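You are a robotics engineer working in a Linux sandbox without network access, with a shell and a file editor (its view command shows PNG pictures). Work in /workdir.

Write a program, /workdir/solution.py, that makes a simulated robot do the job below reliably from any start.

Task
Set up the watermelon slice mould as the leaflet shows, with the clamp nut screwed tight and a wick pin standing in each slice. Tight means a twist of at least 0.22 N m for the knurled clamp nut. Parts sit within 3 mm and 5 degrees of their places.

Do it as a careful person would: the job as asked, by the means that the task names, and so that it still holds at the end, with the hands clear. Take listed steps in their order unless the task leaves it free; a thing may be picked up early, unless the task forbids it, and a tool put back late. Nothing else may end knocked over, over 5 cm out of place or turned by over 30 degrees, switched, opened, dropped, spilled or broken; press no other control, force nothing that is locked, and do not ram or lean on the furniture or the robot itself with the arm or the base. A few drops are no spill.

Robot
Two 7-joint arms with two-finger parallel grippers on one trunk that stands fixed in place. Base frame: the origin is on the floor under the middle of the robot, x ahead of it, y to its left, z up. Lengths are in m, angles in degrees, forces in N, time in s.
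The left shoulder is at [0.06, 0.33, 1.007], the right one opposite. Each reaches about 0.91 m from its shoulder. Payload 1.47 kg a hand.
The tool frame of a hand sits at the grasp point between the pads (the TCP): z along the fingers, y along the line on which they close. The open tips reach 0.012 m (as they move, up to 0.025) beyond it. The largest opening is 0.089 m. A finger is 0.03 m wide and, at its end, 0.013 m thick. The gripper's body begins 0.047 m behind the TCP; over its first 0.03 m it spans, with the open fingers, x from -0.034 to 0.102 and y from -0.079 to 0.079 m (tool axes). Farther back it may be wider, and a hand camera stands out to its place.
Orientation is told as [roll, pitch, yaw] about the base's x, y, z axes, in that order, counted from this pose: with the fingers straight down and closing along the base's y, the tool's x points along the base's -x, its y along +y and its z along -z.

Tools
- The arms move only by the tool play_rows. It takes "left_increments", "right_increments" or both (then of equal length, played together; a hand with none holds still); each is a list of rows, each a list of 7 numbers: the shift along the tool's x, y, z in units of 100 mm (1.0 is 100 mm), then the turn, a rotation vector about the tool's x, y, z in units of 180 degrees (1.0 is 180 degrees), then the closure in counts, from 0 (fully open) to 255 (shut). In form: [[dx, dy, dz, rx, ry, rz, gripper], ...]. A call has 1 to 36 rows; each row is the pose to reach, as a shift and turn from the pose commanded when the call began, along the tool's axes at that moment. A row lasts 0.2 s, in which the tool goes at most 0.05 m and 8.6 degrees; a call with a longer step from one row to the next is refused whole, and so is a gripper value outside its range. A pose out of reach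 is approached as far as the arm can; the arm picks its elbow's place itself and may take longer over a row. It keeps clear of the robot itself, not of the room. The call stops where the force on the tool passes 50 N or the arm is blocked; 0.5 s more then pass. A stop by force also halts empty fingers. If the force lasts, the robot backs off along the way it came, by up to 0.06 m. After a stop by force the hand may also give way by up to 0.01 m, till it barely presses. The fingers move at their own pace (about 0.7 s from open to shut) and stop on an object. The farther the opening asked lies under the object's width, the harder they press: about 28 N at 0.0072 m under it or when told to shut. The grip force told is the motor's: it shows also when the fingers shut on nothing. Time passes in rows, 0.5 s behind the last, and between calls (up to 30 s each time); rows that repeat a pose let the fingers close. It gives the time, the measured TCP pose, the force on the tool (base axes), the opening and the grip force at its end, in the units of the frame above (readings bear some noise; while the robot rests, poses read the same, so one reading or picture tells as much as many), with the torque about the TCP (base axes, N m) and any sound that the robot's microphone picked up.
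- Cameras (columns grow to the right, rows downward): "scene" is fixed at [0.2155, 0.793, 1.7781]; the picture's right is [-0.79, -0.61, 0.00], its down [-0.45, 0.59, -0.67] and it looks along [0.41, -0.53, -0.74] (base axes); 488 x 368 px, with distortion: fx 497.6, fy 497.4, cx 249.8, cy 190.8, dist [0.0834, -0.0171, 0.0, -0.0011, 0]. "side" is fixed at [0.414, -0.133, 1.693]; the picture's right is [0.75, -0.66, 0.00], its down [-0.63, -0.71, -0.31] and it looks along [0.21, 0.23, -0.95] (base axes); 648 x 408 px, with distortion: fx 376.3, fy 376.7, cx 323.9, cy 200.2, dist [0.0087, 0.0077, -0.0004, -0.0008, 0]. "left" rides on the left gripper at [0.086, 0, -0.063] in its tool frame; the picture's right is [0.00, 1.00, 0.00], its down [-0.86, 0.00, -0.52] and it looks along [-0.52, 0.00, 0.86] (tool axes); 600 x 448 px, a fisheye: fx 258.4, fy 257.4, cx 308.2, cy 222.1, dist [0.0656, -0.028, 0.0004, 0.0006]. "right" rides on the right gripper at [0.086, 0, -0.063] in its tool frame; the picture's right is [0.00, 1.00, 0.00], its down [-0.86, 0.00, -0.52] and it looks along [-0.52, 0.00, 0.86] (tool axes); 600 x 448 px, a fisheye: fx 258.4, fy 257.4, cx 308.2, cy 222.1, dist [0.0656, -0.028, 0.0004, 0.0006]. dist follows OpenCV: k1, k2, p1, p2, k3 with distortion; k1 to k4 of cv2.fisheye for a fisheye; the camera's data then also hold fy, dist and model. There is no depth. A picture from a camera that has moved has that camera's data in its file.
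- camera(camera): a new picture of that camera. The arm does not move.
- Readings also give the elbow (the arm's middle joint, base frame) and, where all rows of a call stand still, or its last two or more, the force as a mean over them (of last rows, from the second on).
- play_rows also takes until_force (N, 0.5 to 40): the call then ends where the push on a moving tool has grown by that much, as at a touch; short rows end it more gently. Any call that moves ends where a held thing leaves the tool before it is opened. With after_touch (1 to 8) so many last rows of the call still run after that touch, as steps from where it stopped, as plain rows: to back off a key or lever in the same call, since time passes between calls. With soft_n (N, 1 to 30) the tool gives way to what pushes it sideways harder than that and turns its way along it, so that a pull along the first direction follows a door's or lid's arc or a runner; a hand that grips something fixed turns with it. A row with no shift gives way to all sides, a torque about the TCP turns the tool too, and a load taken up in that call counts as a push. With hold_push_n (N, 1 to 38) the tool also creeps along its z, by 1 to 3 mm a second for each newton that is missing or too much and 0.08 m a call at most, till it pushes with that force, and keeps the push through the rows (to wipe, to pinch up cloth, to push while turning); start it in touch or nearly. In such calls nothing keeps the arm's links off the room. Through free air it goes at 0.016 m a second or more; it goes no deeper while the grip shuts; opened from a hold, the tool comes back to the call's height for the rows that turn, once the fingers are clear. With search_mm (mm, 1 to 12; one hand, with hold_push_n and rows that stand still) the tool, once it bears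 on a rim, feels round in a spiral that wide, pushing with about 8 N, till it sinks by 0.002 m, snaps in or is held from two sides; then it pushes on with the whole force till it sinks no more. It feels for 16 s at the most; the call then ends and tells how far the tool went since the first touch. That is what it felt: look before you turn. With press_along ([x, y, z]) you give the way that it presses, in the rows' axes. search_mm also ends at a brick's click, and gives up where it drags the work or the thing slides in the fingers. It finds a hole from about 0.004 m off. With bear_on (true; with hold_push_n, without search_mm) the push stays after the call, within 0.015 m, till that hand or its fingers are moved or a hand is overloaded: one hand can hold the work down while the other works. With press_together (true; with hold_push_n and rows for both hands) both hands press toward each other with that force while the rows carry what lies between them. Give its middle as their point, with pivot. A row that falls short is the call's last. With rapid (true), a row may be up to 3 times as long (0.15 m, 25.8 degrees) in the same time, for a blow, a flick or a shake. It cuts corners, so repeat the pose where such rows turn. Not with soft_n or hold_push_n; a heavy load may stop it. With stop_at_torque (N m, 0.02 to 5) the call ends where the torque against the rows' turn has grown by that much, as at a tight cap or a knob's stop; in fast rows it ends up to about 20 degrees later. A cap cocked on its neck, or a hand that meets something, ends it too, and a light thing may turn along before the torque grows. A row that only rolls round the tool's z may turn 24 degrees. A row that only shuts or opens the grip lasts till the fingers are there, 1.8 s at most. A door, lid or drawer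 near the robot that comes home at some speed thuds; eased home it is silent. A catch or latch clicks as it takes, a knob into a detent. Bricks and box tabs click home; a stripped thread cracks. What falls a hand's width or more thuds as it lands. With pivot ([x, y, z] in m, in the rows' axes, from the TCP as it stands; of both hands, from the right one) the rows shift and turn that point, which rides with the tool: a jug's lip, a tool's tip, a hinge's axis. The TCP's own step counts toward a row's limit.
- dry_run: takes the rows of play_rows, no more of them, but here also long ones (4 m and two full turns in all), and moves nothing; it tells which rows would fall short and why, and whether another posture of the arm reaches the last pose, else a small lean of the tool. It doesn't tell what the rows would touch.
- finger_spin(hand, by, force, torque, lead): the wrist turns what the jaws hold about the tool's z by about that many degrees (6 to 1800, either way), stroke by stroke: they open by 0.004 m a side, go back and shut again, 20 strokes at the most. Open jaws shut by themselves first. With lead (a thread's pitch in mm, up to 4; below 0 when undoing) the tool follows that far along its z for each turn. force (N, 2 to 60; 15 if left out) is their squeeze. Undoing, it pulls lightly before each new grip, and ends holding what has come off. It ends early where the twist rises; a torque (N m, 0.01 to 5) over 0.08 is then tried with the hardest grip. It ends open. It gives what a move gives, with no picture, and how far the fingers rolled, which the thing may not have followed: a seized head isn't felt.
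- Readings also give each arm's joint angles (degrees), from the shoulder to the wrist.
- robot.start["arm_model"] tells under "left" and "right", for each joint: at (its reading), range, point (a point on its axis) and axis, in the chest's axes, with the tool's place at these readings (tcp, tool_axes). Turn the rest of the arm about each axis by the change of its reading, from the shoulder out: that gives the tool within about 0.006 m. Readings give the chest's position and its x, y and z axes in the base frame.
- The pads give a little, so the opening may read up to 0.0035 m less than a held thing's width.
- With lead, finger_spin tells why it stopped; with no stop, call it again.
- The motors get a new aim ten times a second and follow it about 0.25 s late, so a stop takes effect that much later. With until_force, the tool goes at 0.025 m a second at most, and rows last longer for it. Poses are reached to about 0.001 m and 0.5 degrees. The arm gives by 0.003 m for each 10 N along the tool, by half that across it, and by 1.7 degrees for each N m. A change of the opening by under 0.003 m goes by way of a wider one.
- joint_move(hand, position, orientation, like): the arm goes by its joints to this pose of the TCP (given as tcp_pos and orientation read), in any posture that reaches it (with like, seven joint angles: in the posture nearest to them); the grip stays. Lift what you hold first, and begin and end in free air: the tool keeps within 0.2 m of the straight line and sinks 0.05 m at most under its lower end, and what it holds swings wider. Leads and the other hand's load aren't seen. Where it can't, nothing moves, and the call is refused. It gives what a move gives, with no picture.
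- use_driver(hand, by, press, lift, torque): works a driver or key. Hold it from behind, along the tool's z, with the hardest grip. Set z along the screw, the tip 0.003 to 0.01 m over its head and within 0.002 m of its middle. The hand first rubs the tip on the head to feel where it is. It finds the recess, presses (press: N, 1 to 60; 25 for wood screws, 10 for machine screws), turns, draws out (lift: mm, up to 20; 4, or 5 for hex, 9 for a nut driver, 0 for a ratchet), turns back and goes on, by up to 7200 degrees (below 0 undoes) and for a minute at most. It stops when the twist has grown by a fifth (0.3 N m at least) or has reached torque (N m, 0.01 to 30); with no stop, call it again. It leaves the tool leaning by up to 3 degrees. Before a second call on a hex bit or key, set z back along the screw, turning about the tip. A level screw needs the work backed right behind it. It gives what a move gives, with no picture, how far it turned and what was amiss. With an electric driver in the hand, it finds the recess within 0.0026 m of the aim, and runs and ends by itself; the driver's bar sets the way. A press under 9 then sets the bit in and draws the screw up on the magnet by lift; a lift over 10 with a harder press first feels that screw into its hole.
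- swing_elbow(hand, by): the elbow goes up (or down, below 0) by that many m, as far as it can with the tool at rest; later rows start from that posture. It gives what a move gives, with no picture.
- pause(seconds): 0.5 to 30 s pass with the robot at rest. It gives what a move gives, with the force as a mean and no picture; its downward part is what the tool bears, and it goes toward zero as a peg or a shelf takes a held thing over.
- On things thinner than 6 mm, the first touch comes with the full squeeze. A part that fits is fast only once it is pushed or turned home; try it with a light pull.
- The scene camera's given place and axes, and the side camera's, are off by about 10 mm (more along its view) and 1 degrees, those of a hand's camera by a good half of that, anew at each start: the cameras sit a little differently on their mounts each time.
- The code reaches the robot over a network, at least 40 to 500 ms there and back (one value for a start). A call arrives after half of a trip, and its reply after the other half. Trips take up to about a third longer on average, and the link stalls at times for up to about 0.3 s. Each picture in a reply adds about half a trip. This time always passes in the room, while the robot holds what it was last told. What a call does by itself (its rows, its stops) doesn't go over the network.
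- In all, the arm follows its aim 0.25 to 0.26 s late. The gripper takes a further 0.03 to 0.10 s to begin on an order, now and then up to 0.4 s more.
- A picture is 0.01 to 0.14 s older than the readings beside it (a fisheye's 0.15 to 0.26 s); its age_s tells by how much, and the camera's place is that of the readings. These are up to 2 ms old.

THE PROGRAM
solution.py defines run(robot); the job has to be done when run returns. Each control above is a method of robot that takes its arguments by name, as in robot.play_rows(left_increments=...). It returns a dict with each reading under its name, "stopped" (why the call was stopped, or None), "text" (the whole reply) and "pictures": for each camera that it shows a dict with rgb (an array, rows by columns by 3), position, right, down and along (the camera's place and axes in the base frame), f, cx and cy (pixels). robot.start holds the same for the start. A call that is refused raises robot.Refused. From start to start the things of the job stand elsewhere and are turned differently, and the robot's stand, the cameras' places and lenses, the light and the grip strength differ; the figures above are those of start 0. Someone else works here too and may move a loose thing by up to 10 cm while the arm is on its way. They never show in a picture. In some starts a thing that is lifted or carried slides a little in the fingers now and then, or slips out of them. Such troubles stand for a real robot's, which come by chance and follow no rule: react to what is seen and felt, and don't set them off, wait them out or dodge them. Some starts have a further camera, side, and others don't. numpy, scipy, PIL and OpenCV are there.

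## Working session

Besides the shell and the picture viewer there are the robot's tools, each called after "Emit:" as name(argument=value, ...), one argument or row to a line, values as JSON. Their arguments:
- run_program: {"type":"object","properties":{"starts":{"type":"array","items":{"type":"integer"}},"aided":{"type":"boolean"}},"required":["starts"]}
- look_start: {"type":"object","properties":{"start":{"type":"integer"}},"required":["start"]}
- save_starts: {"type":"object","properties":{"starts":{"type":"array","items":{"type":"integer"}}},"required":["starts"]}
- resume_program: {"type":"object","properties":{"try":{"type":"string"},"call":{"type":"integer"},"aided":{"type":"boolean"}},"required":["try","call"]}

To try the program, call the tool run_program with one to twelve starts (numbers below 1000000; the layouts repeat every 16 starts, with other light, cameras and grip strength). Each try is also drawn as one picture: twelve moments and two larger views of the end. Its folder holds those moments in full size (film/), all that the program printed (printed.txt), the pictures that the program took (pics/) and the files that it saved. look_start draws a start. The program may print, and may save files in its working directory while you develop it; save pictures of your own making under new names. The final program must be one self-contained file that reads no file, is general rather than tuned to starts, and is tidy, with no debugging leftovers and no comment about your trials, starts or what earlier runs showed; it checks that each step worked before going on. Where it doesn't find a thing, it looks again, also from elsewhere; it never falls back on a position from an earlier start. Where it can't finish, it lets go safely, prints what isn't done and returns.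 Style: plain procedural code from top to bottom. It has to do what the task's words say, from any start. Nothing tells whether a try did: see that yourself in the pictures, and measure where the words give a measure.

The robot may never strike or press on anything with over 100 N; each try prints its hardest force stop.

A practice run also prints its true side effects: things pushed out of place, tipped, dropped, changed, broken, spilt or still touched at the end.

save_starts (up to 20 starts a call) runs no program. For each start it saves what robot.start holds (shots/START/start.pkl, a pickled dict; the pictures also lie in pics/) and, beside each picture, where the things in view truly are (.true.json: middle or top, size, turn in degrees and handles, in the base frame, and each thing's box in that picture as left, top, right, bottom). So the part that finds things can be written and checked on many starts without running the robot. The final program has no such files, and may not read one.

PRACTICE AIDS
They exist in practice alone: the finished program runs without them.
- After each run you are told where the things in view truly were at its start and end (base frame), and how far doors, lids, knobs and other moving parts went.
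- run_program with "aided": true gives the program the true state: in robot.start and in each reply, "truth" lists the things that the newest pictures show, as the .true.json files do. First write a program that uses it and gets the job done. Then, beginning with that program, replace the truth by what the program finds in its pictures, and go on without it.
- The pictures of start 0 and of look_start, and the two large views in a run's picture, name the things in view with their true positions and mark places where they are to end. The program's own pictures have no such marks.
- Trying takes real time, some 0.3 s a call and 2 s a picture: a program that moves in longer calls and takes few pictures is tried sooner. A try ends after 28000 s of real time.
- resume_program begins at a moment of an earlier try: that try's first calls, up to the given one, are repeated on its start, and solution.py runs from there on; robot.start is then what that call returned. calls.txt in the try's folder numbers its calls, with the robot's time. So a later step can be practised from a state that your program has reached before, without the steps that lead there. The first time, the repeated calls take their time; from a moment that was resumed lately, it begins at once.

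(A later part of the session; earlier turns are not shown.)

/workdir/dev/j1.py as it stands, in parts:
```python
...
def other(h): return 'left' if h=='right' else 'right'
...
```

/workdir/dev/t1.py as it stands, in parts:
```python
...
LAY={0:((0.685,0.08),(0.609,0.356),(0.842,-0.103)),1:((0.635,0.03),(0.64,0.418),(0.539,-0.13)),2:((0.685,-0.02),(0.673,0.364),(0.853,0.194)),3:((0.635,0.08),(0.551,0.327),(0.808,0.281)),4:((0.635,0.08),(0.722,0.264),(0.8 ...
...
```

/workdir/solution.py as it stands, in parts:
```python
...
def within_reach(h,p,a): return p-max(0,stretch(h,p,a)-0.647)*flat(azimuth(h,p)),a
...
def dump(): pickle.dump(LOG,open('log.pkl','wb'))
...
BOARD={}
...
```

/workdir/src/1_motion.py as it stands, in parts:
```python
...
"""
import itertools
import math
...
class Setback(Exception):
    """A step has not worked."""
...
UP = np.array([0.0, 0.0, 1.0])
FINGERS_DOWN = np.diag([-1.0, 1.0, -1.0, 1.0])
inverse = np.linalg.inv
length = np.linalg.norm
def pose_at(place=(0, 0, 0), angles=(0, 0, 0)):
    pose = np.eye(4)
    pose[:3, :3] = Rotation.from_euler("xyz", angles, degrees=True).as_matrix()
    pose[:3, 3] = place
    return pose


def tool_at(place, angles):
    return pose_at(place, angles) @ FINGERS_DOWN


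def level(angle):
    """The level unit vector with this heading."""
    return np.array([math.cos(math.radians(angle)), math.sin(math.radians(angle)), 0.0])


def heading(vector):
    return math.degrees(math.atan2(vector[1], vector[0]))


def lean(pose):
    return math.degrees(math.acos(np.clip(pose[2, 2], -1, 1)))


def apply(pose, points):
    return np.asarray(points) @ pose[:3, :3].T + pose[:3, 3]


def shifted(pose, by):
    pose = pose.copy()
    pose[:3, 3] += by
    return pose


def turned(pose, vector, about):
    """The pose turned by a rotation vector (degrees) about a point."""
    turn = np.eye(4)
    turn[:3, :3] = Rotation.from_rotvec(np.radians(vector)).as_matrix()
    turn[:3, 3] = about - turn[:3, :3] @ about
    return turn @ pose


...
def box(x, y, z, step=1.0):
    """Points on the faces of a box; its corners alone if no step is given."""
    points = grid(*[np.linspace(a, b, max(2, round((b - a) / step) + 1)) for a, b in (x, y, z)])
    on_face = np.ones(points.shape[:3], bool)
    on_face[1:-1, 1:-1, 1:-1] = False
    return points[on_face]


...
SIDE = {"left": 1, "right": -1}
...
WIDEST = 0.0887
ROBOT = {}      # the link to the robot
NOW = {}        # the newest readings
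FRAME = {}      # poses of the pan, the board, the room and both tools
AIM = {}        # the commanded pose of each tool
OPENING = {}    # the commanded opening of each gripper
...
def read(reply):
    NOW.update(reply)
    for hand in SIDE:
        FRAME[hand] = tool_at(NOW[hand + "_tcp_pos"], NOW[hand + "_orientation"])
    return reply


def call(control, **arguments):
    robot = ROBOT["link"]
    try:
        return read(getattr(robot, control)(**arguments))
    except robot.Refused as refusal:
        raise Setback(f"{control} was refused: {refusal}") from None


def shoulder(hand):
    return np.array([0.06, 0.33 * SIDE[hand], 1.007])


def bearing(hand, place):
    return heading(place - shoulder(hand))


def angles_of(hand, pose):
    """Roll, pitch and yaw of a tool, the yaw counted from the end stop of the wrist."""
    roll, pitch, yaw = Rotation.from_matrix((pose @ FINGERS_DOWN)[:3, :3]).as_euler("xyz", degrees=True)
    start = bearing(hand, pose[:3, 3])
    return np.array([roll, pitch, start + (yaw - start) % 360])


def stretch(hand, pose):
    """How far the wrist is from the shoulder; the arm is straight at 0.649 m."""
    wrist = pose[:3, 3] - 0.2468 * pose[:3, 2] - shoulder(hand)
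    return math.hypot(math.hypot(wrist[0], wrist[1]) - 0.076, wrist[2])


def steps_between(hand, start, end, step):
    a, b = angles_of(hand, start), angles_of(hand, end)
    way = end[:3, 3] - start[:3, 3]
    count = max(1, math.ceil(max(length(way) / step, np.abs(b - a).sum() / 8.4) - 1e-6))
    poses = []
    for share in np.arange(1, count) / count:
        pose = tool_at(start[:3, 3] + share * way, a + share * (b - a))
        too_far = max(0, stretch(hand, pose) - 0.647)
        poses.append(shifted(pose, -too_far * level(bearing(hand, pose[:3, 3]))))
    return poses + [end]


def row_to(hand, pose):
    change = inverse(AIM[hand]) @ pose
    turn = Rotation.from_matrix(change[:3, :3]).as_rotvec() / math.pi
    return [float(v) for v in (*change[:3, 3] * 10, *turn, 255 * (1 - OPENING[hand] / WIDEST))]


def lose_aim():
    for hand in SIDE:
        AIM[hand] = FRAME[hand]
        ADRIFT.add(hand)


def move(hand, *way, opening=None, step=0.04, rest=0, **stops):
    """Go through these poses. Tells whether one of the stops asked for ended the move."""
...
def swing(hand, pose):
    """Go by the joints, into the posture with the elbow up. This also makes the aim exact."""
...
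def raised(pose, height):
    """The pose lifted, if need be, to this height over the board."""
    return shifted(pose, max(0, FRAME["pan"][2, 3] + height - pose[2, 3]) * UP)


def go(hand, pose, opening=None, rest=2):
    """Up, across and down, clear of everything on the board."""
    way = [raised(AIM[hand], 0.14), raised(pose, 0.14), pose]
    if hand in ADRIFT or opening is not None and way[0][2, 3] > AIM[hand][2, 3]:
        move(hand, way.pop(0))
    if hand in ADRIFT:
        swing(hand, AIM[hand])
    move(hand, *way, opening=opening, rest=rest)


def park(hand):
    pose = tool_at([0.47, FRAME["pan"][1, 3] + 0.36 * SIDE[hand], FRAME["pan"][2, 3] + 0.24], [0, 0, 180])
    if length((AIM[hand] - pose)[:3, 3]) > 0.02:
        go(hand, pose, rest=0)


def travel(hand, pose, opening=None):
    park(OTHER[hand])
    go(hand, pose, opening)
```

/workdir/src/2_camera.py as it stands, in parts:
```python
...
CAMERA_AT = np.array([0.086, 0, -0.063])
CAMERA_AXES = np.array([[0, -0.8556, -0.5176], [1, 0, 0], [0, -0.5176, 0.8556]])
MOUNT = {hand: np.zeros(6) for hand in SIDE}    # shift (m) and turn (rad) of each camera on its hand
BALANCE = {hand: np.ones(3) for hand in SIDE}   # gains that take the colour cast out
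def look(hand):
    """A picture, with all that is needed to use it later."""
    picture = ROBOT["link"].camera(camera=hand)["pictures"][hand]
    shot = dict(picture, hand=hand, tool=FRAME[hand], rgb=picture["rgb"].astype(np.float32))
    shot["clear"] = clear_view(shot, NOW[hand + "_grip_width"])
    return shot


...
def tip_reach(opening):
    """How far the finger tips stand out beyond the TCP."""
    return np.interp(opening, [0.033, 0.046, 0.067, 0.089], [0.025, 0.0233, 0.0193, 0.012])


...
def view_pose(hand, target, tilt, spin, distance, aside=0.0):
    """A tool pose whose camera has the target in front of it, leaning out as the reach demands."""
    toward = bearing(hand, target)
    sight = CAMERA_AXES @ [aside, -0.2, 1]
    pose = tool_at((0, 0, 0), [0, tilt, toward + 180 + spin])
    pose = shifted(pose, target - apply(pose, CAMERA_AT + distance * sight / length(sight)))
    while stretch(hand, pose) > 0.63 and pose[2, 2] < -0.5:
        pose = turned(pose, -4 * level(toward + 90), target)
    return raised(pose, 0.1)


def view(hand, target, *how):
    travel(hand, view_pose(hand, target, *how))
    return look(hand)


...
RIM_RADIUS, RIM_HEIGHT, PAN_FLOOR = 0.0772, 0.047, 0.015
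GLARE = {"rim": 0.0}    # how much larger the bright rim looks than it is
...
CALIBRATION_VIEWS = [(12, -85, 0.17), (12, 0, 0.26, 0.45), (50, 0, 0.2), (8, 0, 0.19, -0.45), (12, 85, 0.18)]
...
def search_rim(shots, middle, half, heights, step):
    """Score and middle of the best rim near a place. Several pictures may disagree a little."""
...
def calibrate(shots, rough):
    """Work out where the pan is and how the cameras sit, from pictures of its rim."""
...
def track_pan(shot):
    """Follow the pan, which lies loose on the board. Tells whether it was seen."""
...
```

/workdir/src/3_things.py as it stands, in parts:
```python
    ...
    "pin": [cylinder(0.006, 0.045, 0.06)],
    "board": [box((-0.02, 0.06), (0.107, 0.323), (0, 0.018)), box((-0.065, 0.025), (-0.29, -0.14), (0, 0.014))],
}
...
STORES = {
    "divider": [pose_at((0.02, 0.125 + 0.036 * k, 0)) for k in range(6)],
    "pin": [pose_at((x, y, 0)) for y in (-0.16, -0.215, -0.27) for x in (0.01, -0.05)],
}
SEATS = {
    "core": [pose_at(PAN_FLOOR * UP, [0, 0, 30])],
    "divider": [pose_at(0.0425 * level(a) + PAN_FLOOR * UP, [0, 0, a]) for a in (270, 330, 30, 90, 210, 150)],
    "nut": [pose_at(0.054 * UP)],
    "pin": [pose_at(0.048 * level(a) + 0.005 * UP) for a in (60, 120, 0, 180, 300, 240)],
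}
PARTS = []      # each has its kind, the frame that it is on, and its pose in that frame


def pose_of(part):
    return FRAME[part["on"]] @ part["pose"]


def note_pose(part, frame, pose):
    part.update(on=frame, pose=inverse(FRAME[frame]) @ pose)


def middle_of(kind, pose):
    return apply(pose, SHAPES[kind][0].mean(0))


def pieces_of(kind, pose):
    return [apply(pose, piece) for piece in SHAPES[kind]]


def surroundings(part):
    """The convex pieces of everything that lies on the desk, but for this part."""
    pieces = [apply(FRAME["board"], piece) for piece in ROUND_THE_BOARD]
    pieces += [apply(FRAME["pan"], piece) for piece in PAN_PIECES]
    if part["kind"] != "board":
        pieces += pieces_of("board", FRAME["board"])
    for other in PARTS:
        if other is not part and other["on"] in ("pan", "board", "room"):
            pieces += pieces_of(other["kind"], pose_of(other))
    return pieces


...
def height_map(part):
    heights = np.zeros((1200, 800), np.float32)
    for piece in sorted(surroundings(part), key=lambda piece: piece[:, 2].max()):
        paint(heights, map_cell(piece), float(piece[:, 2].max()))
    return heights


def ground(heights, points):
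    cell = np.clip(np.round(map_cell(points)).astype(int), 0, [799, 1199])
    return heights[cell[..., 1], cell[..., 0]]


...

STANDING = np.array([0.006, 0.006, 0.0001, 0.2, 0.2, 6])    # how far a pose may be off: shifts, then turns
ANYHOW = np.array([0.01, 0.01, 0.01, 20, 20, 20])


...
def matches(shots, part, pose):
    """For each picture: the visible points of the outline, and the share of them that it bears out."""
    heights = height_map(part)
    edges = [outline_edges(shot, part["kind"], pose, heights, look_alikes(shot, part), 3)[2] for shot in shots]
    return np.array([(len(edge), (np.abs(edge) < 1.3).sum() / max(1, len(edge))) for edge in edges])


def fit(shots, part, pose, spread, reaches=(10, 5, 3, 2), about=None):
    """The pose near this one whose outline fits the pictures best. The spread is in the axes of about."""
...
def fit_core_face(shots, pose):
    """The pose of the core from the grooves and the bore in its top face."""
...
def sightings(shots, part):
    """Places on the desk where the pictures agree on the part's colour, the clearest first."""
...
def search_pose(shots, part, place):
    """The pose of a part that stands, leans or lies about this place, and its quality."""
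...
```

```bash
cd /workdir; df -h . | tail -1; du -sh runs; ls runs/015_start208/pics | head -14; ls runs/015_start208/pics | wc -l; python3 - <<'E'
import pickle
L=pickle.load(open('runs/015_start208/log.pkl','rb'))
print([(i,t) for i,(t,r) in enumerate(L[:16])])
print(set(r['stopped'] for t,r in L if r.get('stopped')))
print([ (t,list(r.get('pictures',{}))) for t,r in L[:8]])
print({k:(v if k!='rgb' else v.shape) for k,v in L[6][1]['pictures']['left'].items()})
print([k for k in L[6][1]], [k for k in L[5][1]])
E
```

```text
/dev/vda        252G  2.4G   79G   3% /
835M	runs
000_left.json
000_left.png
000_right.json
000_right.png
000_scene.json
000_scene.png
000_side.json
000_side.png
008_left.json
008_left.png
012_right.json
012_right.png
014_right.json
014_right.png
156
[(0, 'start'), (1, 'in'), (2, 'in'), (3, 'jmove'), (4, 'jmove'), (5, 'move'), (6, 'snap survey'), (7, 'go'), (8, 'travel'), (9, 'snap cal'), (10, 'travel'), (11, 'snap cal'), (12, 'travel'), (13, 'snap cal'), (14, 'travel'), (15, 'snap cal')]
{"stopped in row 4 (right hand): the force on the tool changed by as much as was asked; the commanded pose now lies on the row's line, as far along as the tool got", "stopped in row 20 (left hand): the force on the tool changed by as much as was asked; the commanded pose now lies on the row's line, as far along as the tool got", "stopped in row 5 (left hand): the force on the tool changed by as much as was asked; the commanded pose now lies on the row's line, as far along as the tool got", 'stopped in row 5 (left hand): the torque grew by the amount asked; the commanded pose is now the measured one', "stopped in row 5 (right hand): the force on the tool changed by as much as was asked; the commanded pose now lies on the row's line, as far along as the tool got",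 "stopped in row 6 (right hand): the force on the tool changed by as much as was asked; the commanded pose now lies on the row's line, as far along as the tool got", "stopped in row 3 (right hand): the force on the tool changed by as much as was asked; the commanded pose now lies on the row's line, as far along as the tool got", "stopped in row 16 (left hand): the force on the tool changed by as much as was asked; the commanded pose now lies on the row's line, as far along as the tool got"}
[('start', ['scene', 'right', 'left', 'side']), ('in', []), ('in', []), ('jmove', []), ('jmove', []), ('move', []), ('snap survey', ['left']), ('go', [])]
{'position': array([0.6181, 0.1106, 1.0787]), 'right': array([-0.2586, -0.966 , -0.0015]), 'down': array([-0.9659,  0.2585, -0.0115]), 'along': array([ 0.0115, -0.0015, -0.9999]), 'f': 258.4, 'cx': 308.2, 'cy': 222.1, 'fy': 257.4, 'dist': array([ 0.0656, -0.028 ,  0.0004,  0.0006]), 'model': 'fisheye', 'age_s': 0.175, 'rgb': (448, 600, 3)}
['stopped', 'text', 'taken', 'truth', 'pictures'] ['stopped', 'text', 'time', 'left_tcp_pos', 'left_orientation', 'left_contact_force', 'left_mean force', 'left_moment', 'left_grip_width', 'left_finger_force', 'left_joint angles', 'left_elbow', 'right_tcp_pos', 'right_orientation', 'right_contact_force', 'right_mean force', 'right_moment', 'right_grip_width', 'right_finger_force', 'right_joint angles', 'right_elbow', "left joints allow a turn about the tool's z of", 'chest position', 'chest axes', 'truth', 'pictures']
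```

```bash
cd /workdir; python3 - <<'E'
import re
p='src/3_things.py'; s=open(p).read()
s=s.replace('''"board": [box((-0.02, 0.06), (0.107, 0.323), (0, 0.018)), box((-0.065, 0.025), (-0.29, -0.14), (0, 0.014))],''','''"board": [box((-0.02, 0.06), (0.11, 0.32), (0, 0.0145)), box((-0.065, 0.025), (-0.286, -0.144), (0, 0.019))],''')
open(p,'w').write(s)
p='src/1_motion.py'; s=open(p).read()
s=s.replace('''    roll, pitch, yaw = Rotation.from_matrix((pose @ FINGERS_DOWN)[:3, :3]).as_euler("xyz", degrees=True)
    start = bearing(hand, pose[:3, 3])
    return np.array([roll, pitch, start + (yaw - start) % 360])
''','''    start = bearing(hand, pose[:3, 3])
    roll = heading([-pose[2, 2], pose[2, 1]])
    pitch = heading([math.hypot(pose[0, 0], pose[1, 0]), pose[2, 0]])
    return np.array([roll, pitch, start + (heading(-pose[:, 0]) - start) % 360])
''')
s=s.replace('''def go(hand, pose, opening=None, rest=2):
    """Up, across and down, clear of everything on the board."""
    way = [raised(AIM[hand], 0.14), raised(pose, 0.14), pose]
''','''def go(hand, pose, opening=None, height=0.13, rest=2):
    """Up, across and down, clear of everything on the board."""
    way = [raised(AIM[hand], height), raised(pose, height), pose]
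''')
open(p,'w').write(s)
E
cat > src/4_planner.py <<'E'
# ---------------------------------------------------------------- choosing a grasp

# The ways to hold each kind: height of the point between the pads, turn about the part's axis, width there,
# openings for coming and for going, and how far the point may lie from the finger's end and from its middle.
HOLDS = {
    "core": [dict(height=0.023, yaw=0, width=0.034, coming=0.054, going=0.044, insets=[10, 6], shifts=[0, 6])],
    "divider": [dict(height=0.036, yaw=0, width=0.002, coming=0.018, going=0.009, insets=[10, 7], shifts=[0, 6]),
                dict(height=0.022, yaw=90, width=0.06, coming=0.072, going=0.067, insets=[5, 0.4], shifts=[0, 14.6])],
    "nut": [dict(height=0.03, yaw=0, width=0.032, coming=0.05, going=0.042, insets=[8, 5], shifts=[0, 6])],
    "pin": [dict(height=0.055, yaw=0, width=0.012, coming=0.028, going=0.0155, insets=[6, 3.6], shifts=[0, 4, 8, 11])],
}
SYMMETRY = {"core": 60, "divider": 180, "nut": 15, "pin": 15}
FREE_SPOTS = [(-0.07, 0.12), (0.13, 0.08), (0.13, -0.08), (-0.07, -0.1), (0.12, 0.2), (0.1, -0.2), (-0.065, 0.22)]
UPWARD = np.array([math.cos(rise) * level(a) + math.sin(rise) * UP
                   for a in np.arange(0, 360, 7.5) for rise in np.radians(np.arange(0, 91, 5))])


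def hand_pieces(width, opening):
    """Boxes round the hand and its wrist while the fingers travel between these openings."""
    inner, outer, tip = width / 2, opening / 2, tip_reach(width)
    finger = [box((-0.015, 0.015), (inner, outer + 0.013), (-0.013, tip)),
              box((-0.018, 0.018), (inner, outer + 0.02), (-0.025, -0.013)),
              box((-0.02, 0.02), (inner, outer + 0.038), (-0.047, -0.025))]
    return np.array(finger + [piece * [1, -1, 1] for piece in finger] + [
        box((-0.036, 0.06), (-0.079, 0.079), (-0.077, -0.047)),
        box((0.06, 0.115), (-0.03, 0.03), (-0.1, -0.047)),
        box((-0.07, 0.05), (-0.05, 0.05), (-0.25, -0.09))])


def obstacles_of(part):
    """Some directions, and how far each piece of the surroundings reaches along each of them."""
    directions = FRAME["pan"][:3, :3] @ UPWARD.T
    return directions, np.array([(piece @ directions).max(0) for piece in surroundings(part)], np.float32)


def clearance(obstacles, pieces):
    directions, extents = obstacles
    return min((np.float32(piece @ directions).min(0) - extents).max(1).min() for piece in pieces)


def strain(hand, tool, height):
    """How awkward it is for the arm to take this pose, and to lift from it to that height."""
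    roll, pitch, yaw = angles_of(hand, tool)
    spin = abs(yaw - bearing(hand, tool[:3, 3]) - 180)
    near, far = sorted([stretch(hand, tool), stretch(hand, raised(tool, height))])
    if near < 0.28 or far > 0.644 or spin > 150 or abs(roll) > 45 or not -36 < pitch < 66:
        return math.inf
    return spin / 30 + 200 * max(0, far - 0.615) + (abs(pitch - 10) + abs(roll)) / 10


def grasps_of(kind):
    """Each hold with each pose of the tool on the part, and its drawback."""
    for rank, hold in enumerate(HOLDS[kind]):
        shifts = sorted({sign * shift for shift in hold["shifts"] for sign in (1, -1)}, key=abs)
        for inset, shift in itertools.product(hold["insets"], shifts):
            off_pad = pose_at([shift / 1000, 0, inset / 1000 - tip_reach(hold["width"])])
            for tilt in sorted(range(-150, 151, 5), key=lambda tilt: abs(tilt - 10)):
                drawback = 10 * rank + 2 * (hold["insets"][0] - inset) + 0.3 * abs(shift)
                yield hold, tool_at(hold["height"] * UP, [0, tilt, hold["yaw"]]) @ off_pad, drawback


def carrying_height(hold):
    return hold["height"] + 0.112


def best_pose(hand, poses, hold, grasp, opening, obstacles, limit):
    """Of these poses of a part, the one that suits the grasp best, and its cost if that is under the limit."""
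    best = limit, None
    costs = [strain(hand, pose @ grasp, carrying_height(hold)) for pose in poses]
    for i in np.argsort(costs):
        if costs[i] >= best[0]:
            break
        gap = clearance(obstacles, apply(poses[i] @ grasp, hand_pieces(hold["width"], opening)))
        cost = costs[i] + 2000 * max(0, 0.008 - gap)
        if gap > 0.0002 and cost < best[0]:
            best = cost, poses[i]
    return best


def plan_move(part, frame, goals):
    """The cheapest way to bring a part to one of these poses in a frame, or None."""
    kind, obstacles = part["kind"], obstacles_of(part)
    turns = [pose_at(angles=[0, 0, a]) for a in range(0, 360, SYMMETRY[kind])]
    starts = [pose_of(part) @ turn for turn in turns]
    ends = [FRAME[frame] @ goal @ turn for goal in goals for turn in turns]
    plan, lowest = None, 1000
    for (hold, grasp, drawback), hand in itertools.product(grasps_of(kind), SIDE):
        drawback += 3 * sum(who == hand and length(grasp - how) < 0.4 for who, how in part["failed"])
        first, start = best_pose(hand, starts, hold, grasp, hold["coming"], obstacles, lowest - drawback)
        if start is None:
            continue
        second, end = best_pose(hand, ends, hold, grasp, hold["going"], obstacles, lowest - drawback - first)
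        if end is not None:
            lowest = drawback + first + second
            plan = dict(hand=hand, hold=hold, grasp=grasp, start=start, frame=frame, goal=inverse(FRAME[frame]) @ end)
    return plan


def resting_places(part):
    """Free places on the board: those where the part can stand, and those where it can lie."""
    kind, obstacles = part["kind"], obstacles_of(part)
    standing = STORES.get(kind) or [pose_at((x, y, 0), [0, 0, a]) for x, y in FREE_SPOTS for a in (0, 30)]
    taken = [pose_of(other)[:3, 3] for other in PARTS if other is not part and other["on"] == "board"]
    standing = [pose for pose in standing
                if all(length((FRAME["board"] @ pose)[:3, 3] - place) > 0.01 for place in taken)]
    lying = []
    for (x, y), yaw in itertools.product(FREE_SPOTS, range(0, 360, 30)):
        pose = pose_at(angles=[0, 90, yaw]) @ pose_at(angles=[0, 0, 90 * (kind == "divider")])
        corners = np.vstack(pieces_of(kind, pose))
        lying.append(shifted(pose, [x - corners[:, 0].mean(), y - corners[:, 1].mean(), -corners[:, 2].min()]))

    def free(pose):
        return clearance(obstacles, pieces_of(kind, FRAME["board"] @ shifted(pose, 0.007 * UP))) > 0.0065

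    return [pose for pose in standing if free(pose)], [pose for pose in lying if free(pose)]


def choose_plan(part):
    """Straight to its seat; failing that, stand the part up; failing that, lay it down another way."""
    plan = plan_move(part, "pan", [part["seat"]])
    standing, lying = resting_places(part) if plan is None else ([], [])
    for goals in (standing, lying):
        plan = plan or plan_move(part, "board", goals)
    if plan is None:
        raise Setback(f"no hand can get hold of the {part['kind']}")
    return plan

E
cat > /tmp/a.py <<'E'
exec(open('dev/o2.py').read())
exec(open('dev/t1.py').read().split('def f')[0].split('\n',2)[2])
def desc(p):
    if not p: return None
    h=p['hand']; a=p['start']@p['grasp']; b=FRAME[p['frame']]@p['goal']@p['grasp']; g=inverse(p['grasp'])@np.r_[p['hold']['height']*UP,1]
    return '%s %s t%d>%d y%d>%d g%s'%(h[0],p['frame'][0],round(angles_of(h,a)[1]),round(angles_of(h,b)[1]),angles_of(h,a)[2],angles_of(h,b)[2],(g[[0,2]]*1000).round().astype(int))
def layout(k):
    pan,core,nut=LAY[k]; FRAME.update(pan=pose_at([*pan,0.739]),board=pose_at([*pan,0.739]),room=np.eye(4))
    PARTS[:]=[dict(kind=kd,seat=seat,failed=[],on='board' if kd in STORES else 'room',pose=STORES[kd][i] if kd in STORES else pose_at([*(core if kd=='core' else nut),0.739],[0,0,13])) for kd in SEATS for i,seat in enumerate(SEATS[kd])]
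if __name__=='__main__':
  for k in (0,1,10,11,14,15):
    layout(k); out=[]; t0=time.time()
    for part in PARTS:
        p=choose_plan(part); part2=part
        gap=clearance(obstacles_of(part),apply(FRAME[p['frame']]@p['goal']@p['grasp'],hand_pieces(p['hold']['width'],p['hold']['going'])))
        out.append(desc(p)+' %.1f'%(gap*1000)); part.update(on='pan',pose=part['seat'])
    print(k,round(time.time()-t0,1),out)
E
python3 /tmp/a.py
```

```text
0 37.7 ['l p t10>10 y192>149 g[ 0 15] 10.5', 'l p t10>10 y180>89 g[ 0 15] 8.5', 'l p t10>10 y180>149 g[ 0 15] 8.5', 'l p t10>10 y180>210 g[ 0 15] 8.5', 'l p t10>10 y180>89 g[ 0 15] 9.0', 'l p t10>10 y180>210 g[ 0 15] 9.0', 'l p t10>10 y180>150 g[ 0 15] 9.0', 'r p t30>30 y192>210 g[ 0 17] 8.5', 'l p t20>20 y150>210 g[-8 19] 2.2', 'l p t10>10 y150>150 g[ 4 19] 2.2', 'r p t25>25 y195>210 g[-11  19] 2.3', 'r p t10>10 y195>210 g[ 4 19] 2.2', 'r p t35>35 y194>225 g[-11  19] 2.6', 'r p t10>10 y195>210 g[ 4 19] 2.3']
1 48.3 ['l p t10>10 y192>149 g[ 0 15] 10.5', 'l p t10>10 y180>89 g[ 0 15] 8.5', 'l p t10>10 y180>149 g[ 0 15] 8.5', 'l p t10>10 y180>210 g[ 0 15] 8.5', 'l p t10>10 y180>89 g[ 0 15] 9.0', 'l p t10>10 y180>210 g[ 0 15] 9.0', 'l p t10>10 y180>150 g[ 0 15] 9.0', 'r p t10>10 y192>210 g[ 0 17] 10.6', 'r p t10>10 y195>210 g[-4 19] 2.2', 'l p t10>10 y135>150 g[ 4 19] 2.3', 'r p t10>10 y195>210 g[-4 19] 2.2', 'r p t10>10 y195>210 g[ 4 19] 2.2', 'r p t10>10 y195>150 g[-4 19] 2.2', 'r p t10>10 y195>210 g[ 4 19] 2.2']
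10 44.8 ['r p t20>20 y192>210 g[ 0 15] 8.5', 'r p t10>10 y180>270 g[ 0 15] 9.0', 'l p t15>15 y180>149 g[ 0 15] 8.0', 'l p t15>15 y180>210 g[ 0 15] 8.0', 'l p t10>10 y180>89 g[ 0 15] 9.0', 'l p t10>10 y180>210 g[ 0 15] 9.0', 'l p t10>10 y180>150 g[ 0 15] 9.0', 'r p t10>10 y178>210 g[ 0 17] 10.6', 'r p t10>10 y195>210 g[-4 19] 2.2', 'r p t10>10 y195>150 g[ 4 19] 2.3', 'r p t10>10 y180>210 g[-4 19] 2.2', 'r p t10>10 y180>210 g[ 4 19] 2.2', 'r p t10>10 y180>150 g[-4 19] 2.2', 'r p t10>10 y180>210 g[ 4 19] 2.2']
11 28.2 ['l p t10>10 y192>149 g[ 0 15] 10.5', 'l p t40>40 y180>89 g[-6 15] 9.0', 'l p t15>15 y180>149 g[ 0 15] 8.0', 'l p t15>15 y180>210 g[ 0 15] 8.0', 'l p t15>15 y180>89 g[ 0 15] 8.5', 'l p t10>10 y180>210 g[ 0 15] 9.0', 'l p t10>10 y180>150 g[ 0 15] 9.0', 'l p t30>30 y163>150 g[ 0 17] 8.5', 'l p t35>35 y150>135 g[-11  19] 2.6', 'l p t15>15 y150>150 g[ 4 19] 2.1', 'l p t30>30 y150>180 g[-11  19] 1.3', 'r p t15>15 y194>210 g[ 4 19] 2.1', 'r p t35>35 y194>225 g[-11  19] 2.6', 'r p t15>15 y194>210 g[ 4 19] 2.1']
14 42.9 ['l p t10>10 y192>149 g[ 0 15] 10.5', 'l p t10>10 y180>89 g[ 0 15] 8.5', 'l p t10>10 y180>149 g[ 0 15] 8.5', 'l p t10>10 y180>210 g[ 0 15] 8.5', 'l p t10>10 y180>89 g[ 0 15] 9.0', 'l p t10>10 y180>210 g[ 0 15] 9.0', 'l p t10>10 y180>150 g[ 0 15] 9.0', 'r p t15>15 y178>225 g[ 0 17] 9.6', 'l p t10>10 y150>210 g[-4 19] 2.2', 'l p t10>10 y150>150 g[ 4 19] 2.3', 'l p t10>10 y150>150 g[-4 19] 2.2', 'l p t10>10 y135>150 g[ 4 19] 2.2', 'l p t20>20 y135>150 g[-8 19] 2.2', 'r p t10>10 y195>210 g[ 4 19] 2.3']
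15 38.4 ['r p t25>25 y192>210 g[ 0 15] 7.6', 'l p t10>10 y180>89 g[ 0 15] 8.5', 'l p t10>10 y180>149 g[ 0 15] 8.5', 'l p t10>10 y180>210 g[ 0 15] 8.5', 'l p t10>10 y180>89 g[ 0 15] 9.0', 'l p t10>10 y180>210 g[ 0 15] 9.0', 'l p t10>10 y180>150 g[ 0 15] 9.0', 'r p t20>20 y238>210 g[ 0 17] 8.9', 'l p t10>10 y150>89 g[ 4 19] 2.3', 'l p t10>10 y150>150 g[ 4 19] 2.3', 'l p t20>20 y150>150 g[-8 19] 2.3', 'l p t10>10 y150>150 g[ 4 19] 2.2', 'r p t35>35 y194>225 g[-11  19] 2.6', 'r p t15>15 y194>210 g[ 4 19] 2.1']
```

```bash
cd /workdir; python3 - <<'E'
p='src/4_planner.py'; s=open(p).read()
s=s.replace('0.3 * abs(shift)','0.04 * shift ** 2')
s=s.replace('''    costs = [strain(hand, pose @ grasp, carrying_height(hold)) for pose in poses]
''','''    costs = [strain(hand, pose @ grasp, carrying_height(hold)) for pose in poses if limit > 0]
''')
s=s.replace('''        gap = clearance(obstacles, apply(poses[i] @ grasp, hand_pieces(hold["width"], opening)))
''','''        gap = clearance(obstacles, apply(poses[i] @ grasp, hand_pieces(hold["width"], opening)))
''').replace('def hand_pieces','@functools.cache\ndef hand_pieces')
open(p,'w').write(s)
p='src/1_motion.py'; s=open(p).read()
s=s.replace('import itertools','import functools\nimport itertools')
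s=s.replace('''def steps_between(''','''def within_reach(hand, pose, about, limit):
    """The pose, leaning out about a point as far as the reach of the arm demands."""
    while stretch(hand, pose) > limit and pose[2, 2] < -0.5:
        pose = turned(pose, -0.5 * level(bearing(hand, about) + 90), about)
    return pose


def steps_between(''')
open(p,'w').write(s)
p='src/2_camera.py'; s=open(p).read()
s=s.replace('''    """A tool pose whose camera has the target in front of it, leaning out as the reach demands."""
    toward = bearing(hand, target)
    sight = CAMERA_AXES @ [aside, -0.2, 1]
    pose = tool_at((0, 0, 0), [0, tilt, toward + 180 + spin])
    pose = shifted(pose, target - apply(pose, CAMERA_AT + distance * sight / length(sight)))
    while stretch(hand, pose) > 0.63 and pose[2, 2] < -0.5:
        pose = turned(pose, -4 * level(toward + 90), target)
    return raised(pose, 0.1)
''','''    """A tool pose whose camera has the target in front of it."""
    sight = CAMERA_AXES @ [aside, -0.2, 1]
    pose = tool_at((0, 0, 0), [0, tilt, bearing(hand, target) + 180 + spin])
    pose = shifted(pose, target - apply(pose, CAMERA_AT + distance * sight / length(sight)))
    return raised(within_reach(hand, pose, target, 0.625), 0.1)
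''')
s=s.replace('''    travel(hand, view_pose(hand, target, *how))
    return look(hand)
''','''    travel(hand, view_pose(hand, target, *how))
    return look(hand)
''')
open(p,'w').write(s)
p='src/3_things.py'; s=open(p).read()
s=s.replace('''STANDING = np.array([0.006, 0.006, 0.0001, 0.2, 0.2, 6])    # how far a pose may be off: shifts, then turns
ANYHOW = np.array([0.01, 0.01, 0.01, 20, 20, 20])
''','''# How far a pose may be off: three shifts, then three turns.
STANDING = np.array([0.006, 0.006, 0.0001, 0.2, 0.2, 6])
SLOTTED = np.array([0.0002, 0.0002, 0.0001, 3, 3, 0.2])
SEATED = np.array([0.0005, 0.0005, 0.002, 3, 3, 1])
ANYHOW = np.array([0.01, 0.01, 0.01, 20, 20, 20])
''')
s=s.replace('''PARTS = []      # each has its kind, the frame that it is on, and its pose in that frame
''','''BOARD = {"kind": "board"}
PARTS = []      # each has its kind and seat, the frame that it is on, its pose in that frame, and the grasps that failed
''')
s=s.replace('''    if part["kind"] != "board":''','''    if part is not BOARD:''')
open(p,'w').write(s)
E
cat > src/5_job.py <<'E'
# ---------------------------------------------------------------- finding things

SEARCH_VIEWS = [(12, -75), (50, 0), (12, 75)]


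def nearer_hand(place):
    return min(SIDE, key=lambda hand: length(place - shoulder(hand)))


def survey():
    """Find the pan and calibrate the cameras on it. Returns the pictures taken."""
    rows = {}
    for hand in SIDE:
        AIM[hand], OPENING[hand] = FRAME[hand], WIDEST
        inward = np.clip(AIM[hand][1, 3], -0.3, 0.36) - AIM[hand][1, 3]
        rows[hand + "_increments"] = [row_to(hand, shifted(AIM[hand], [0, y, 0])) for y in np.linspace(0, inward, 9)]
    call("play_rows", **rows)
    for x, z in ((0.58, 0.98), (0.52, 1.03), (0.62, 1.02)):
        for hand in ("right", "left"):
            swing(hand, tool_at([x, 0.02 + 0.19 * SIDE[hand], z], [0, 32, 180 - 15 * SIDE[hand]]))
        call("pause", seconds=0.5)
        shots = [look(hand) for hand in SIDE]
        rough = search_rim(shots, np.array([0.7, 0.03, 0.79]), 0.25, np.arange(-0.08, 0.081, 0.008), 0.003)[1]
        dbg("rough", rough)  #dev
        FRAME["pan"] = pose_at(rough - RIM_HEIGHT * UP)
        views = [view(hand, rough, *how) for hand in ("right", "left") for how in CALIBRATION_VIEWS]
        if calibrate(views, rough):
            FRAME["board"] = FRAME["pan"]
            FRAME["board"] = fit(views, BOARD, FRAME["pan"], STANDING)
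            dbg("calibrated", FRAME["pan"][:3, 3], FRAME["board"][:3, 3], heading(FRAME["board"][:, 0]))  #dev
            return shots + views
    raise Setback("the pan was not found")


def look_round(place, distance):
    return [view(nearer_hand(place), place, tilt, spin, distance) for tilt, spin in SEARCH_VIEWS]


def settle(part, shots, pose):
    """Note a pose that was found. One that is nearly upright is made so."""
    if lean(pose) < 20 and part["kind"] in ("core", "nut"):
        floor = ground(height_map(part), pose[:3, 3])
        pose = fit(shots, part, pose_at([pose[0, 3], pose[1, 3], floor]), STANDING)
    note_pose(part, "room", pose)


def find(part, shots=None):
    """Search for a part: in the pictures given, round the place where it was last, then all over the board."""
    spots = [middle_of(part["kind"], part["pose"])] + [apply(FRAME["board"], (0.03, y, 0)) for y in (0, 0.25, -0.25)]
    for spot in spots:
        wide = shots or look_round(np.r_[spot[:2], FRAME["board"][2, 3]], 0.28)
        for place in sightings(wide, part):
            close = shots or look_round(place, 0.17)
            pose, quality = search_pose(close, part, place)
            dbg("search", part["kind"], place, quality)  #dev
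            if quality > 0.5:
                return settle(part, close, pose)
        shots = None
    raise Setback(f"the {part['kind']} was not found")


def lose(part, reason):
    note_pose(part, "room", pose_of(part))
    part["on"] = None
    raise Setback(f"the {part['kind']} {reason}")


def borne_out(shots, part, pose):
    counts, shares = matches(shots, part, pose).T
    dbg("  match", counts, shares)  #dev
    return counts.sum() > 8 and counts @ shares > 0.5 * counts.sum()


def update(part, shot, pose):
    """The pose of a part that is about to be taken, as a new picture shows it."""
    if part["on"] == "room":
        pose = fit([shot], part, pose, STANDING, about=pose_at(middle_of(part["kind"], pose)))
        if part["kind"] == "core" and lean(pose) < 5:
            pose = fit_core_face([shot], pose)
        seen = pose
    else:
        seen = fit([shot], part, pose, SLOTTED)
        dbg("  board", (fit([shot], BOARD, FRAME["board"], STANDING) - FRAME["board"])[:3, 3] * 1000)  #dev
    if not borne_out([shot], part, seen):
        lose(part, "is not where it was")
    note_pose(part, part["on"], pose)
    dbgpart("update", part, seen)  #dev
    return pose


# ---------------------------------------------------------------- moving a part

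# How far above its end a part meets the opening that it has to go into.
ENTRIES = {"pan": {"core": 0.028, "divider": 0.032, "nut": 0.004, "pin": 0.01},
           "board": {"divider": 0.0145, "pin": 0.019}}
NUDGES = [(0, 0), (1, 0), (0, 1), (-1, 0), (0, -1), (1, 1), (-1, 1), (-1, -1), (1, -1), (2, 0), (0, 2), (-2, 0), (0, -2)]


def backed_off(tool, distance):
    """The pose drawn back upward, in the plane of the pads."""
    way = UP - tool[2, 1] * tool[:3, 1]
    return shifted(tool, distance * way / length(way))


def take(part, plan):
    """Close the fingers on a part and lift it. Tells whether the plan still held."""
    hand, hold, grasp, pose = plan["hand"], plan["hold"], plan["grasp"], plan["start"]
    travel(hand, backed_off(pose @ grasp, 0.06), hold["coming"])
    for height in (0.03, 0.008):
        pose = update(part, look(hand), pose)
        change = inverse(plan["start"]) @ pose
        if length(change[:3, 3]) > 0.003 or abs(heading(change[:, 0])) > 8:
            return False
        if move(hand, backed_off(pose @ grasp, height), rest=2, until_force=8):
            lose(part, "is in the way of the fingers")
        if part["on"] != "room":
            break
    if move(hand, backed_off(pose @ grasp, 0.008), until_force=8) or move(hand, pose @ grasp, step=0.003, rest=1, until_force=8):
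        lose(part, "is in the way of the fingers")
    dbghand("at", hand)  #dev
    move(hand, opening=0)
    dbghand("shut", hand)  #dev
    if not -0.004 < NOW[hand + "_grip_width"] - hold["width"] < 0.002 or NOW[hand + "_grip_width"] < 0.001:
        lose(part, "is not between the fingers")
    note_pose(part, hand, pose)
    part["pose"][1, 3] = inverse(grasp)[1, 3]
    move(hand, shifted(AIM[hand], 0.021 * UP), step=0.007)
    return True


def feel_in(hand, goal, entry):
    """Lower the hand to this pose, feeling for the opening on the way. Tells whether it got there."""
    def height():
        return FRAME[hand][2, 3] - goal[2, 3]

    ahead = level(heading(goal[:, 1]) + 90)
    aim = goal
    for x, y in NUDGES if entry else []:
        above = shifted(aim, (entry + 0.003) * UP)
        aim = shifted(goal, 0.0015 * (x * ahead + y * np.cross(UP, ahead)))
        if move(hand, above, shifted(aim, (entry + 0.003) * UP), step=0.005, rest=1, until_force=6):
            dbghand("!! early", hand)  #dev
            return False
        move(hand, shifted(aim, (entry - 0.0035) * UP), step=0.002, rest=2)
        dbghand("entry %.1f" % (1000 * (height() - entry)), hand)  #dev
        if height() < entry - 0.002:
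            break
        dbg("!! blocked")  #dev
    for _ in range(4):
        aim = shifted(aim, (FRAME[hand] - aim)[:3, 3] * [1, 1, 0])
        move(hand, shifted(aim, -0.002 * UP), step=0.004, rest=2, until_force=7)
        dbghand("down %.1f" % (1000 * height()), hand)  #dev
        if height() < 0.001:
            return True
        if height() > entry - 0.002:
            break
    return False


def straighten(hand, outward):
    """Rock the head of a pin, so that the edge of the hole levers its foot to the middle."""
    middle = shifted(FRAME[hand], 0.0006 * UP)
    move(hand, middle, shifted(middle, -0.003 * outward), step=0.0015, rest=2)
    dbghand("rock", hand)  #dev
    move(hand, shifted(middle, 0.0025 * outward), step=0.0015, rest=2)
    dbghand("rock", hand)  #dev
    move(hand, shifted(AIM[hand], -0.001 * UP), rest=1)


def put(part, plan):
    """Carry a part to its goal, feel it in and let go."""
    hand, kind, frame = plan["hand"], part["kind"], plan["frame"]
    entry = ENTRIES[frame].get(kind, 0)

    def goal():
        return FRAME[frame] @ plan["goal"] @ inverse(part["pose"])

    dbgpart("lifted", part)  #dev
    go(hand, shifted(goal(), (entry + 0.022) * UP), height=carrying_height(plan["hold"]))
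    shot = look(hand)
    if frame == "pan":
        track_pan(shot)
        dbgpan()  #dev
    dbgpart("hover", part)  #dev
    borne_out([shot], part, pose_of(part))  #dev
    if not feel_in(hand, goal(), entry):
        raise Setback(f"the {kind} does not go in")
    if kind == "pin" and frame == "pan":
        straighten(hand, level(heading(plan["goal"][:3, 3])))
    dbgpart("in", part)  #dev
    move(hand, opening=plan["hold"]["going"])
    part.update(on=frame, pose=plan["goal"])
    move(hand, backed_off(AIM[hand], 0.055), step=0.025, rest=2)


def check_seat(part, shots):
    """Whether the pictures show a part in its seat."""
    seat = FRAME["pan"] @ part["pose"]
    pose = fit(shots, part, seat, SLOTTED if part["kind"] == "pin" else SEATED)
    dbgpart("seated", part, pose)  #dev
    dbg("  off", (pose - seat)[:3, 3] * 1000, lean(pose))  #dev
    borne_out(shots, part, pose)
    return True


def install(part):
    """Bring a part to its seat, however often it has to be found and taken again."""
    for _ in range(10):
        plan = None
        try:
            if part["on"] is None:
                find(part)
            plan = choose_plan(part)
            dbgplan(part, plan)  #dev
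            if not take(part, plan):
                continue
            put(part, plan)
            if plan["frame"] == "pan":
                shot = look(plan["hand"])
                track_pan(shot)
                if check_seat(part, [shot]):
                    return
        except Setback as setback:
            print("Trying again:", setback)
            dbgtrouble(part)  #dev
            if plan is None:
                break
            hand = plan["hand"]
            part["failed"].append((hand, plan["grasp"]))
            if part["on"] == hand:
                if NOW[hand + "_grip_width"] > 0.001:
                    raise
                note_pose(part, "room", pose_of(part))
                part["on"] = None
            move(hand, opening=plan["hold"]["coming"])
            move(hand, raised(AIM[hand], 0.13))
    raise Setback(f"a {part['kind']} could not be put in its place")


# ---------------------------------------------------------------- the clamp nut

PITCH = 0.00125
STROKE = 210
TWIST = 0.33


def roll(hand, by, sink=0.0, **stops):
    """Turn the tool about its own axis. Returns how far it turned."""
    start, shares = AIM[hand], np.linspace(0, 1, math.ceil(abs(by) / 22) + 1)[1:]
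    closure = row_to(hand, start)[6]
    rows = [[0, 0, float(10 * sink * share), 0, 0, float(by / 180 * share), closure] for share in shares]
    reply = call("play_rows", **{hand + "_increments": rows}, **stops)
    AIM[hand] = start @ pose_at(sink * UP, [0, 0, by])
    if reply["stopped"]:
        lose_aim()
        if "asked" not in reply["stopped"]:
            raise Setback(reply["stopped"])
        return min(by - 1, angles_of(hand, start)[2] - angles_of(hand, AIM[hand])[2])
    return by


def tighten(nut):
    """Run the nut down stroke by stroke, then twist it tight while bearing on the pan."""
    knob = apply(pose_of(nut), 0.049 * UP)
    hand = nearer_hand(knob)
    grip = tool_at(knob, [0, 0, bearing(hand, knob) + 180 + STROKE / 2])
    above, near, grip = (within_reach(hand, shifted(grip, z * UP), knob, 0.646) for z in (0.04, 0.012, 0))
    travel(hand, above, 0.044)
    move(hand, near, step=0.02)
    move(hand, grip, step=0.004, rest=1)
    for _ in range(14):
        move(hand, opening=0)
        by = roll(hand, STROKE, PITCH * STROKE / 360, stop_at_torque=0.12)
        dbghand("stroke %d" % by, hand)  #dev
        move(hand, opening=0.042)
        roll(hand, -max(by, 1))
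        if by < STROKE:
            break
    idle = NOW[hand + "_moment"][2]
    move(hand, opening=0)
    move(hand, shifted(AIM[hand], -0.005 * UP), rest=3)
    twist = 0
    for _ in range(20):
        roll(hand, 1.5)
        twist = abs(NOW[hand + "_moment"][2] - idle)
        dbghand("twist %.2f" % twist, hand)  #dev
        if twist > TWIST:
            break
    move(hand, shifted(AIM[hand], 0.005 * UP), opening=0.044)
    move(hand, above, rest=2)
    shot = look(hand)
    track_pan(shot)
    dbgpan()  #dev
    nut["pose"] = pose_at(RIM_HEIGHT * UP)
    check_seat(nut, [shot])
    if twist < TWIST:
        raise Setback("the nut does not get tight")


# ---------------------------------------------------------------- the job

def run(robot):
    robot = dbgwrap(robot)  #dev
    ROBOT["link"], FRAME["room"] = robot, np.eye(4)
    read(robot.start)
    PARTS[:] = [dict(kind=kind, seat=seat, failed=[], on="board" if kind in STORES else None,
                     pose=STORES[kind][i] if kind in STORES else np.eye(4))
                for kind in SEATS for i, seat in enumerate(SEATS[kind])]
    try:
        shots = survey()
        for part in PARTS:
            if part["on"] is None:
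                find(part, shots)
        for part in PARTS:
            install(part)
            if part["kind"] == "nut":
                tighten(part)
    except Setback as setback:
        print("Not done:", setback)
    for hand in SIDE:
        park(hand)
    dbgend()  #dev
E
cat > dev/dbg.py <<'E'


# ================================================================ dev only
import pickle, time, traceback
np.set_printoptions(precision=4, suppress=True, linewidth=200)
LOG = []; DEV = {"truth": []}
class Proxy:
    def __init__(s, r): s.r = r; s.Refused = r.Refused; s.start = r.start; LOG.append(("start", dict(r.start)))
    def __getattr__(s, name):
        def f(**kw):
            r = getattr(s.r, name)(**kw)
            if "truth" in r: DEV["truth"] = r["truth"]
            d = dict(r)
            if name == "camera":
                d["state"] = pickle.dumps((MOUNT, BALANCE, GLARE, FRAME, PARTS, AIM, OPENING)); print("  [pic %d %s]" % (sum(t.startswith("snap") for t, _ in LOG), kw["camera"]))
            LOG.append((("snap " if name == "camera" else "") + name, d))
            t = [l for l in r["text"].split("\n") if not l.startswith(("left_", "right_", "time", "chest", "left joints", "right joints", "stops so far"))]
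            if t and name != "camera" and not (len(t) == 1 and "as was asked" in t[0]): print("  ## call", len(LOG) - 1, " | ".join(t)[:300])
            return r
        return f
def dbgwrap(robot): return Proxy(robot)
def dbg(*a): print(*a)
def dbghand(tag, h):
    print("  ", tag, "c%d t%.0f" % (len(LOG) - 1, NOW["time"]), "err", ((FRAME[h] - AIM[h])[:3, 3] * 1000).round(1), "F", NOW[h + "_contact_force"], "Mz", NOW[h + "_moment"][2], "w", NOW[h + "_grip_width"])
HEIGHTS = {"core": 0.032, "divider": 0.048, "nut": 0.038, "pin": 0.06}
def true_of(kind, c):
    T = [t for t in DEV["truth"] if kind in t["name"].split()]
    return min(T, key=lambda t: length(np.array(t["centre"]) - c)) if T else None
def dbgpart(tag, part, pose=None):
    pose = pose_of(part) if pose is None else pose; c = apply(pose, HEIGHTS[part["kind"]] / 2 * UP); t = true_of(part["kind"], c)
    s = SYMMETRY[part["kind"]]
    if t: print("  ", tag, part["kind"], "true-est", ((np.array(t["centre"]) - c) * 1000).round(1), "dyaw %.1f" % ((t["yaw"] - heading(pose[:, 0]) + s / 2) % s - s / 2), "tilt", t["tilt"], "est %.1f" % lean(pose))
    else: print("  ", tag, part["kind"], c, "lean %.1f" % lean(pose))
def dbgpan():
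    T = [t for t in DEV["truth"] if "pan" in t["name"].split()]
    print("   pan", FRAME["pan"][:3, 3], "%.2f" % heading(FRAME["pan"][:, 0]), [(t["centre"], t["yaw"]) for t in T])
def dbgplan(part, p):
    h = p["hand"]; a = p["start"] @ p["grasp"]; b = FRAME[p["frame"]] @ p["goal"] @ p["grasp"]; g = inverse(p["grasp"]) @ np.r_[p["hold"]["height"] * UP, 1]
    print("PLAN", part["kind"], [q is part for q in PARTS].index(True), "c%d t%.0f" % (len(LOG) - 1, NOW["time"]), h, p["frame"], angles_of(h, a).round(), angles_of(h, b).round(), (g[[0, 2]] * 1000).round(), p["start"][:3, 3])
def dbgtrouble(part):
    ROBOT["link"].camera(camera="scene")
    print("!! TROUBLE c%d t%.0f" % (len(LOG) - 1, NOW["time"]), [(t["centre"], t["yaw"], t["tilt"]) for t in DEV["truth"] if part["kind"] in t["name"].split()])
def dbgend(): print("END t%.0f" % NOW["time"])
run0 = run
def run(robot):
    try: run0(robot)
    except Exception: print("!! CRASH", traceback.format_exc())
    finally: pickle.dump(LOG, open("log.pkl", "wb"))
E
cat > build.py <<'E'
import glob,sys
s="\n".join(open(f).read() for f in sorted(glob.glob('src/[0-9]_*.py')))
if 'final' in sys.argv: s="".join(l for l in s.splitlines(True) if not l.rstrip().endswith('#dev'))
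else:
    s+=open('dev/dbg.py').read()
    for a in sys.argv[1:]: s+=open(a).read()
open('solution.py','w').write(s); compile(s,'solution.py','exec'); print(len(s.splitlines()),'lines')
E
python3 build.py; python3 -c "import solution"; python3 - <<'E'
import pickle
L=pickle.load(open('/workdir/runs/015_start208/log.pkl','rb'))
print(set(t['name'] for _,r in L for t in r.get('truth',[])))
E
```

```text
1254 lines
{'mould divider', 'slice mould pan', 'mould board', 'wick pin', 'grooved mould core', 'knurled clamp nut'}
```

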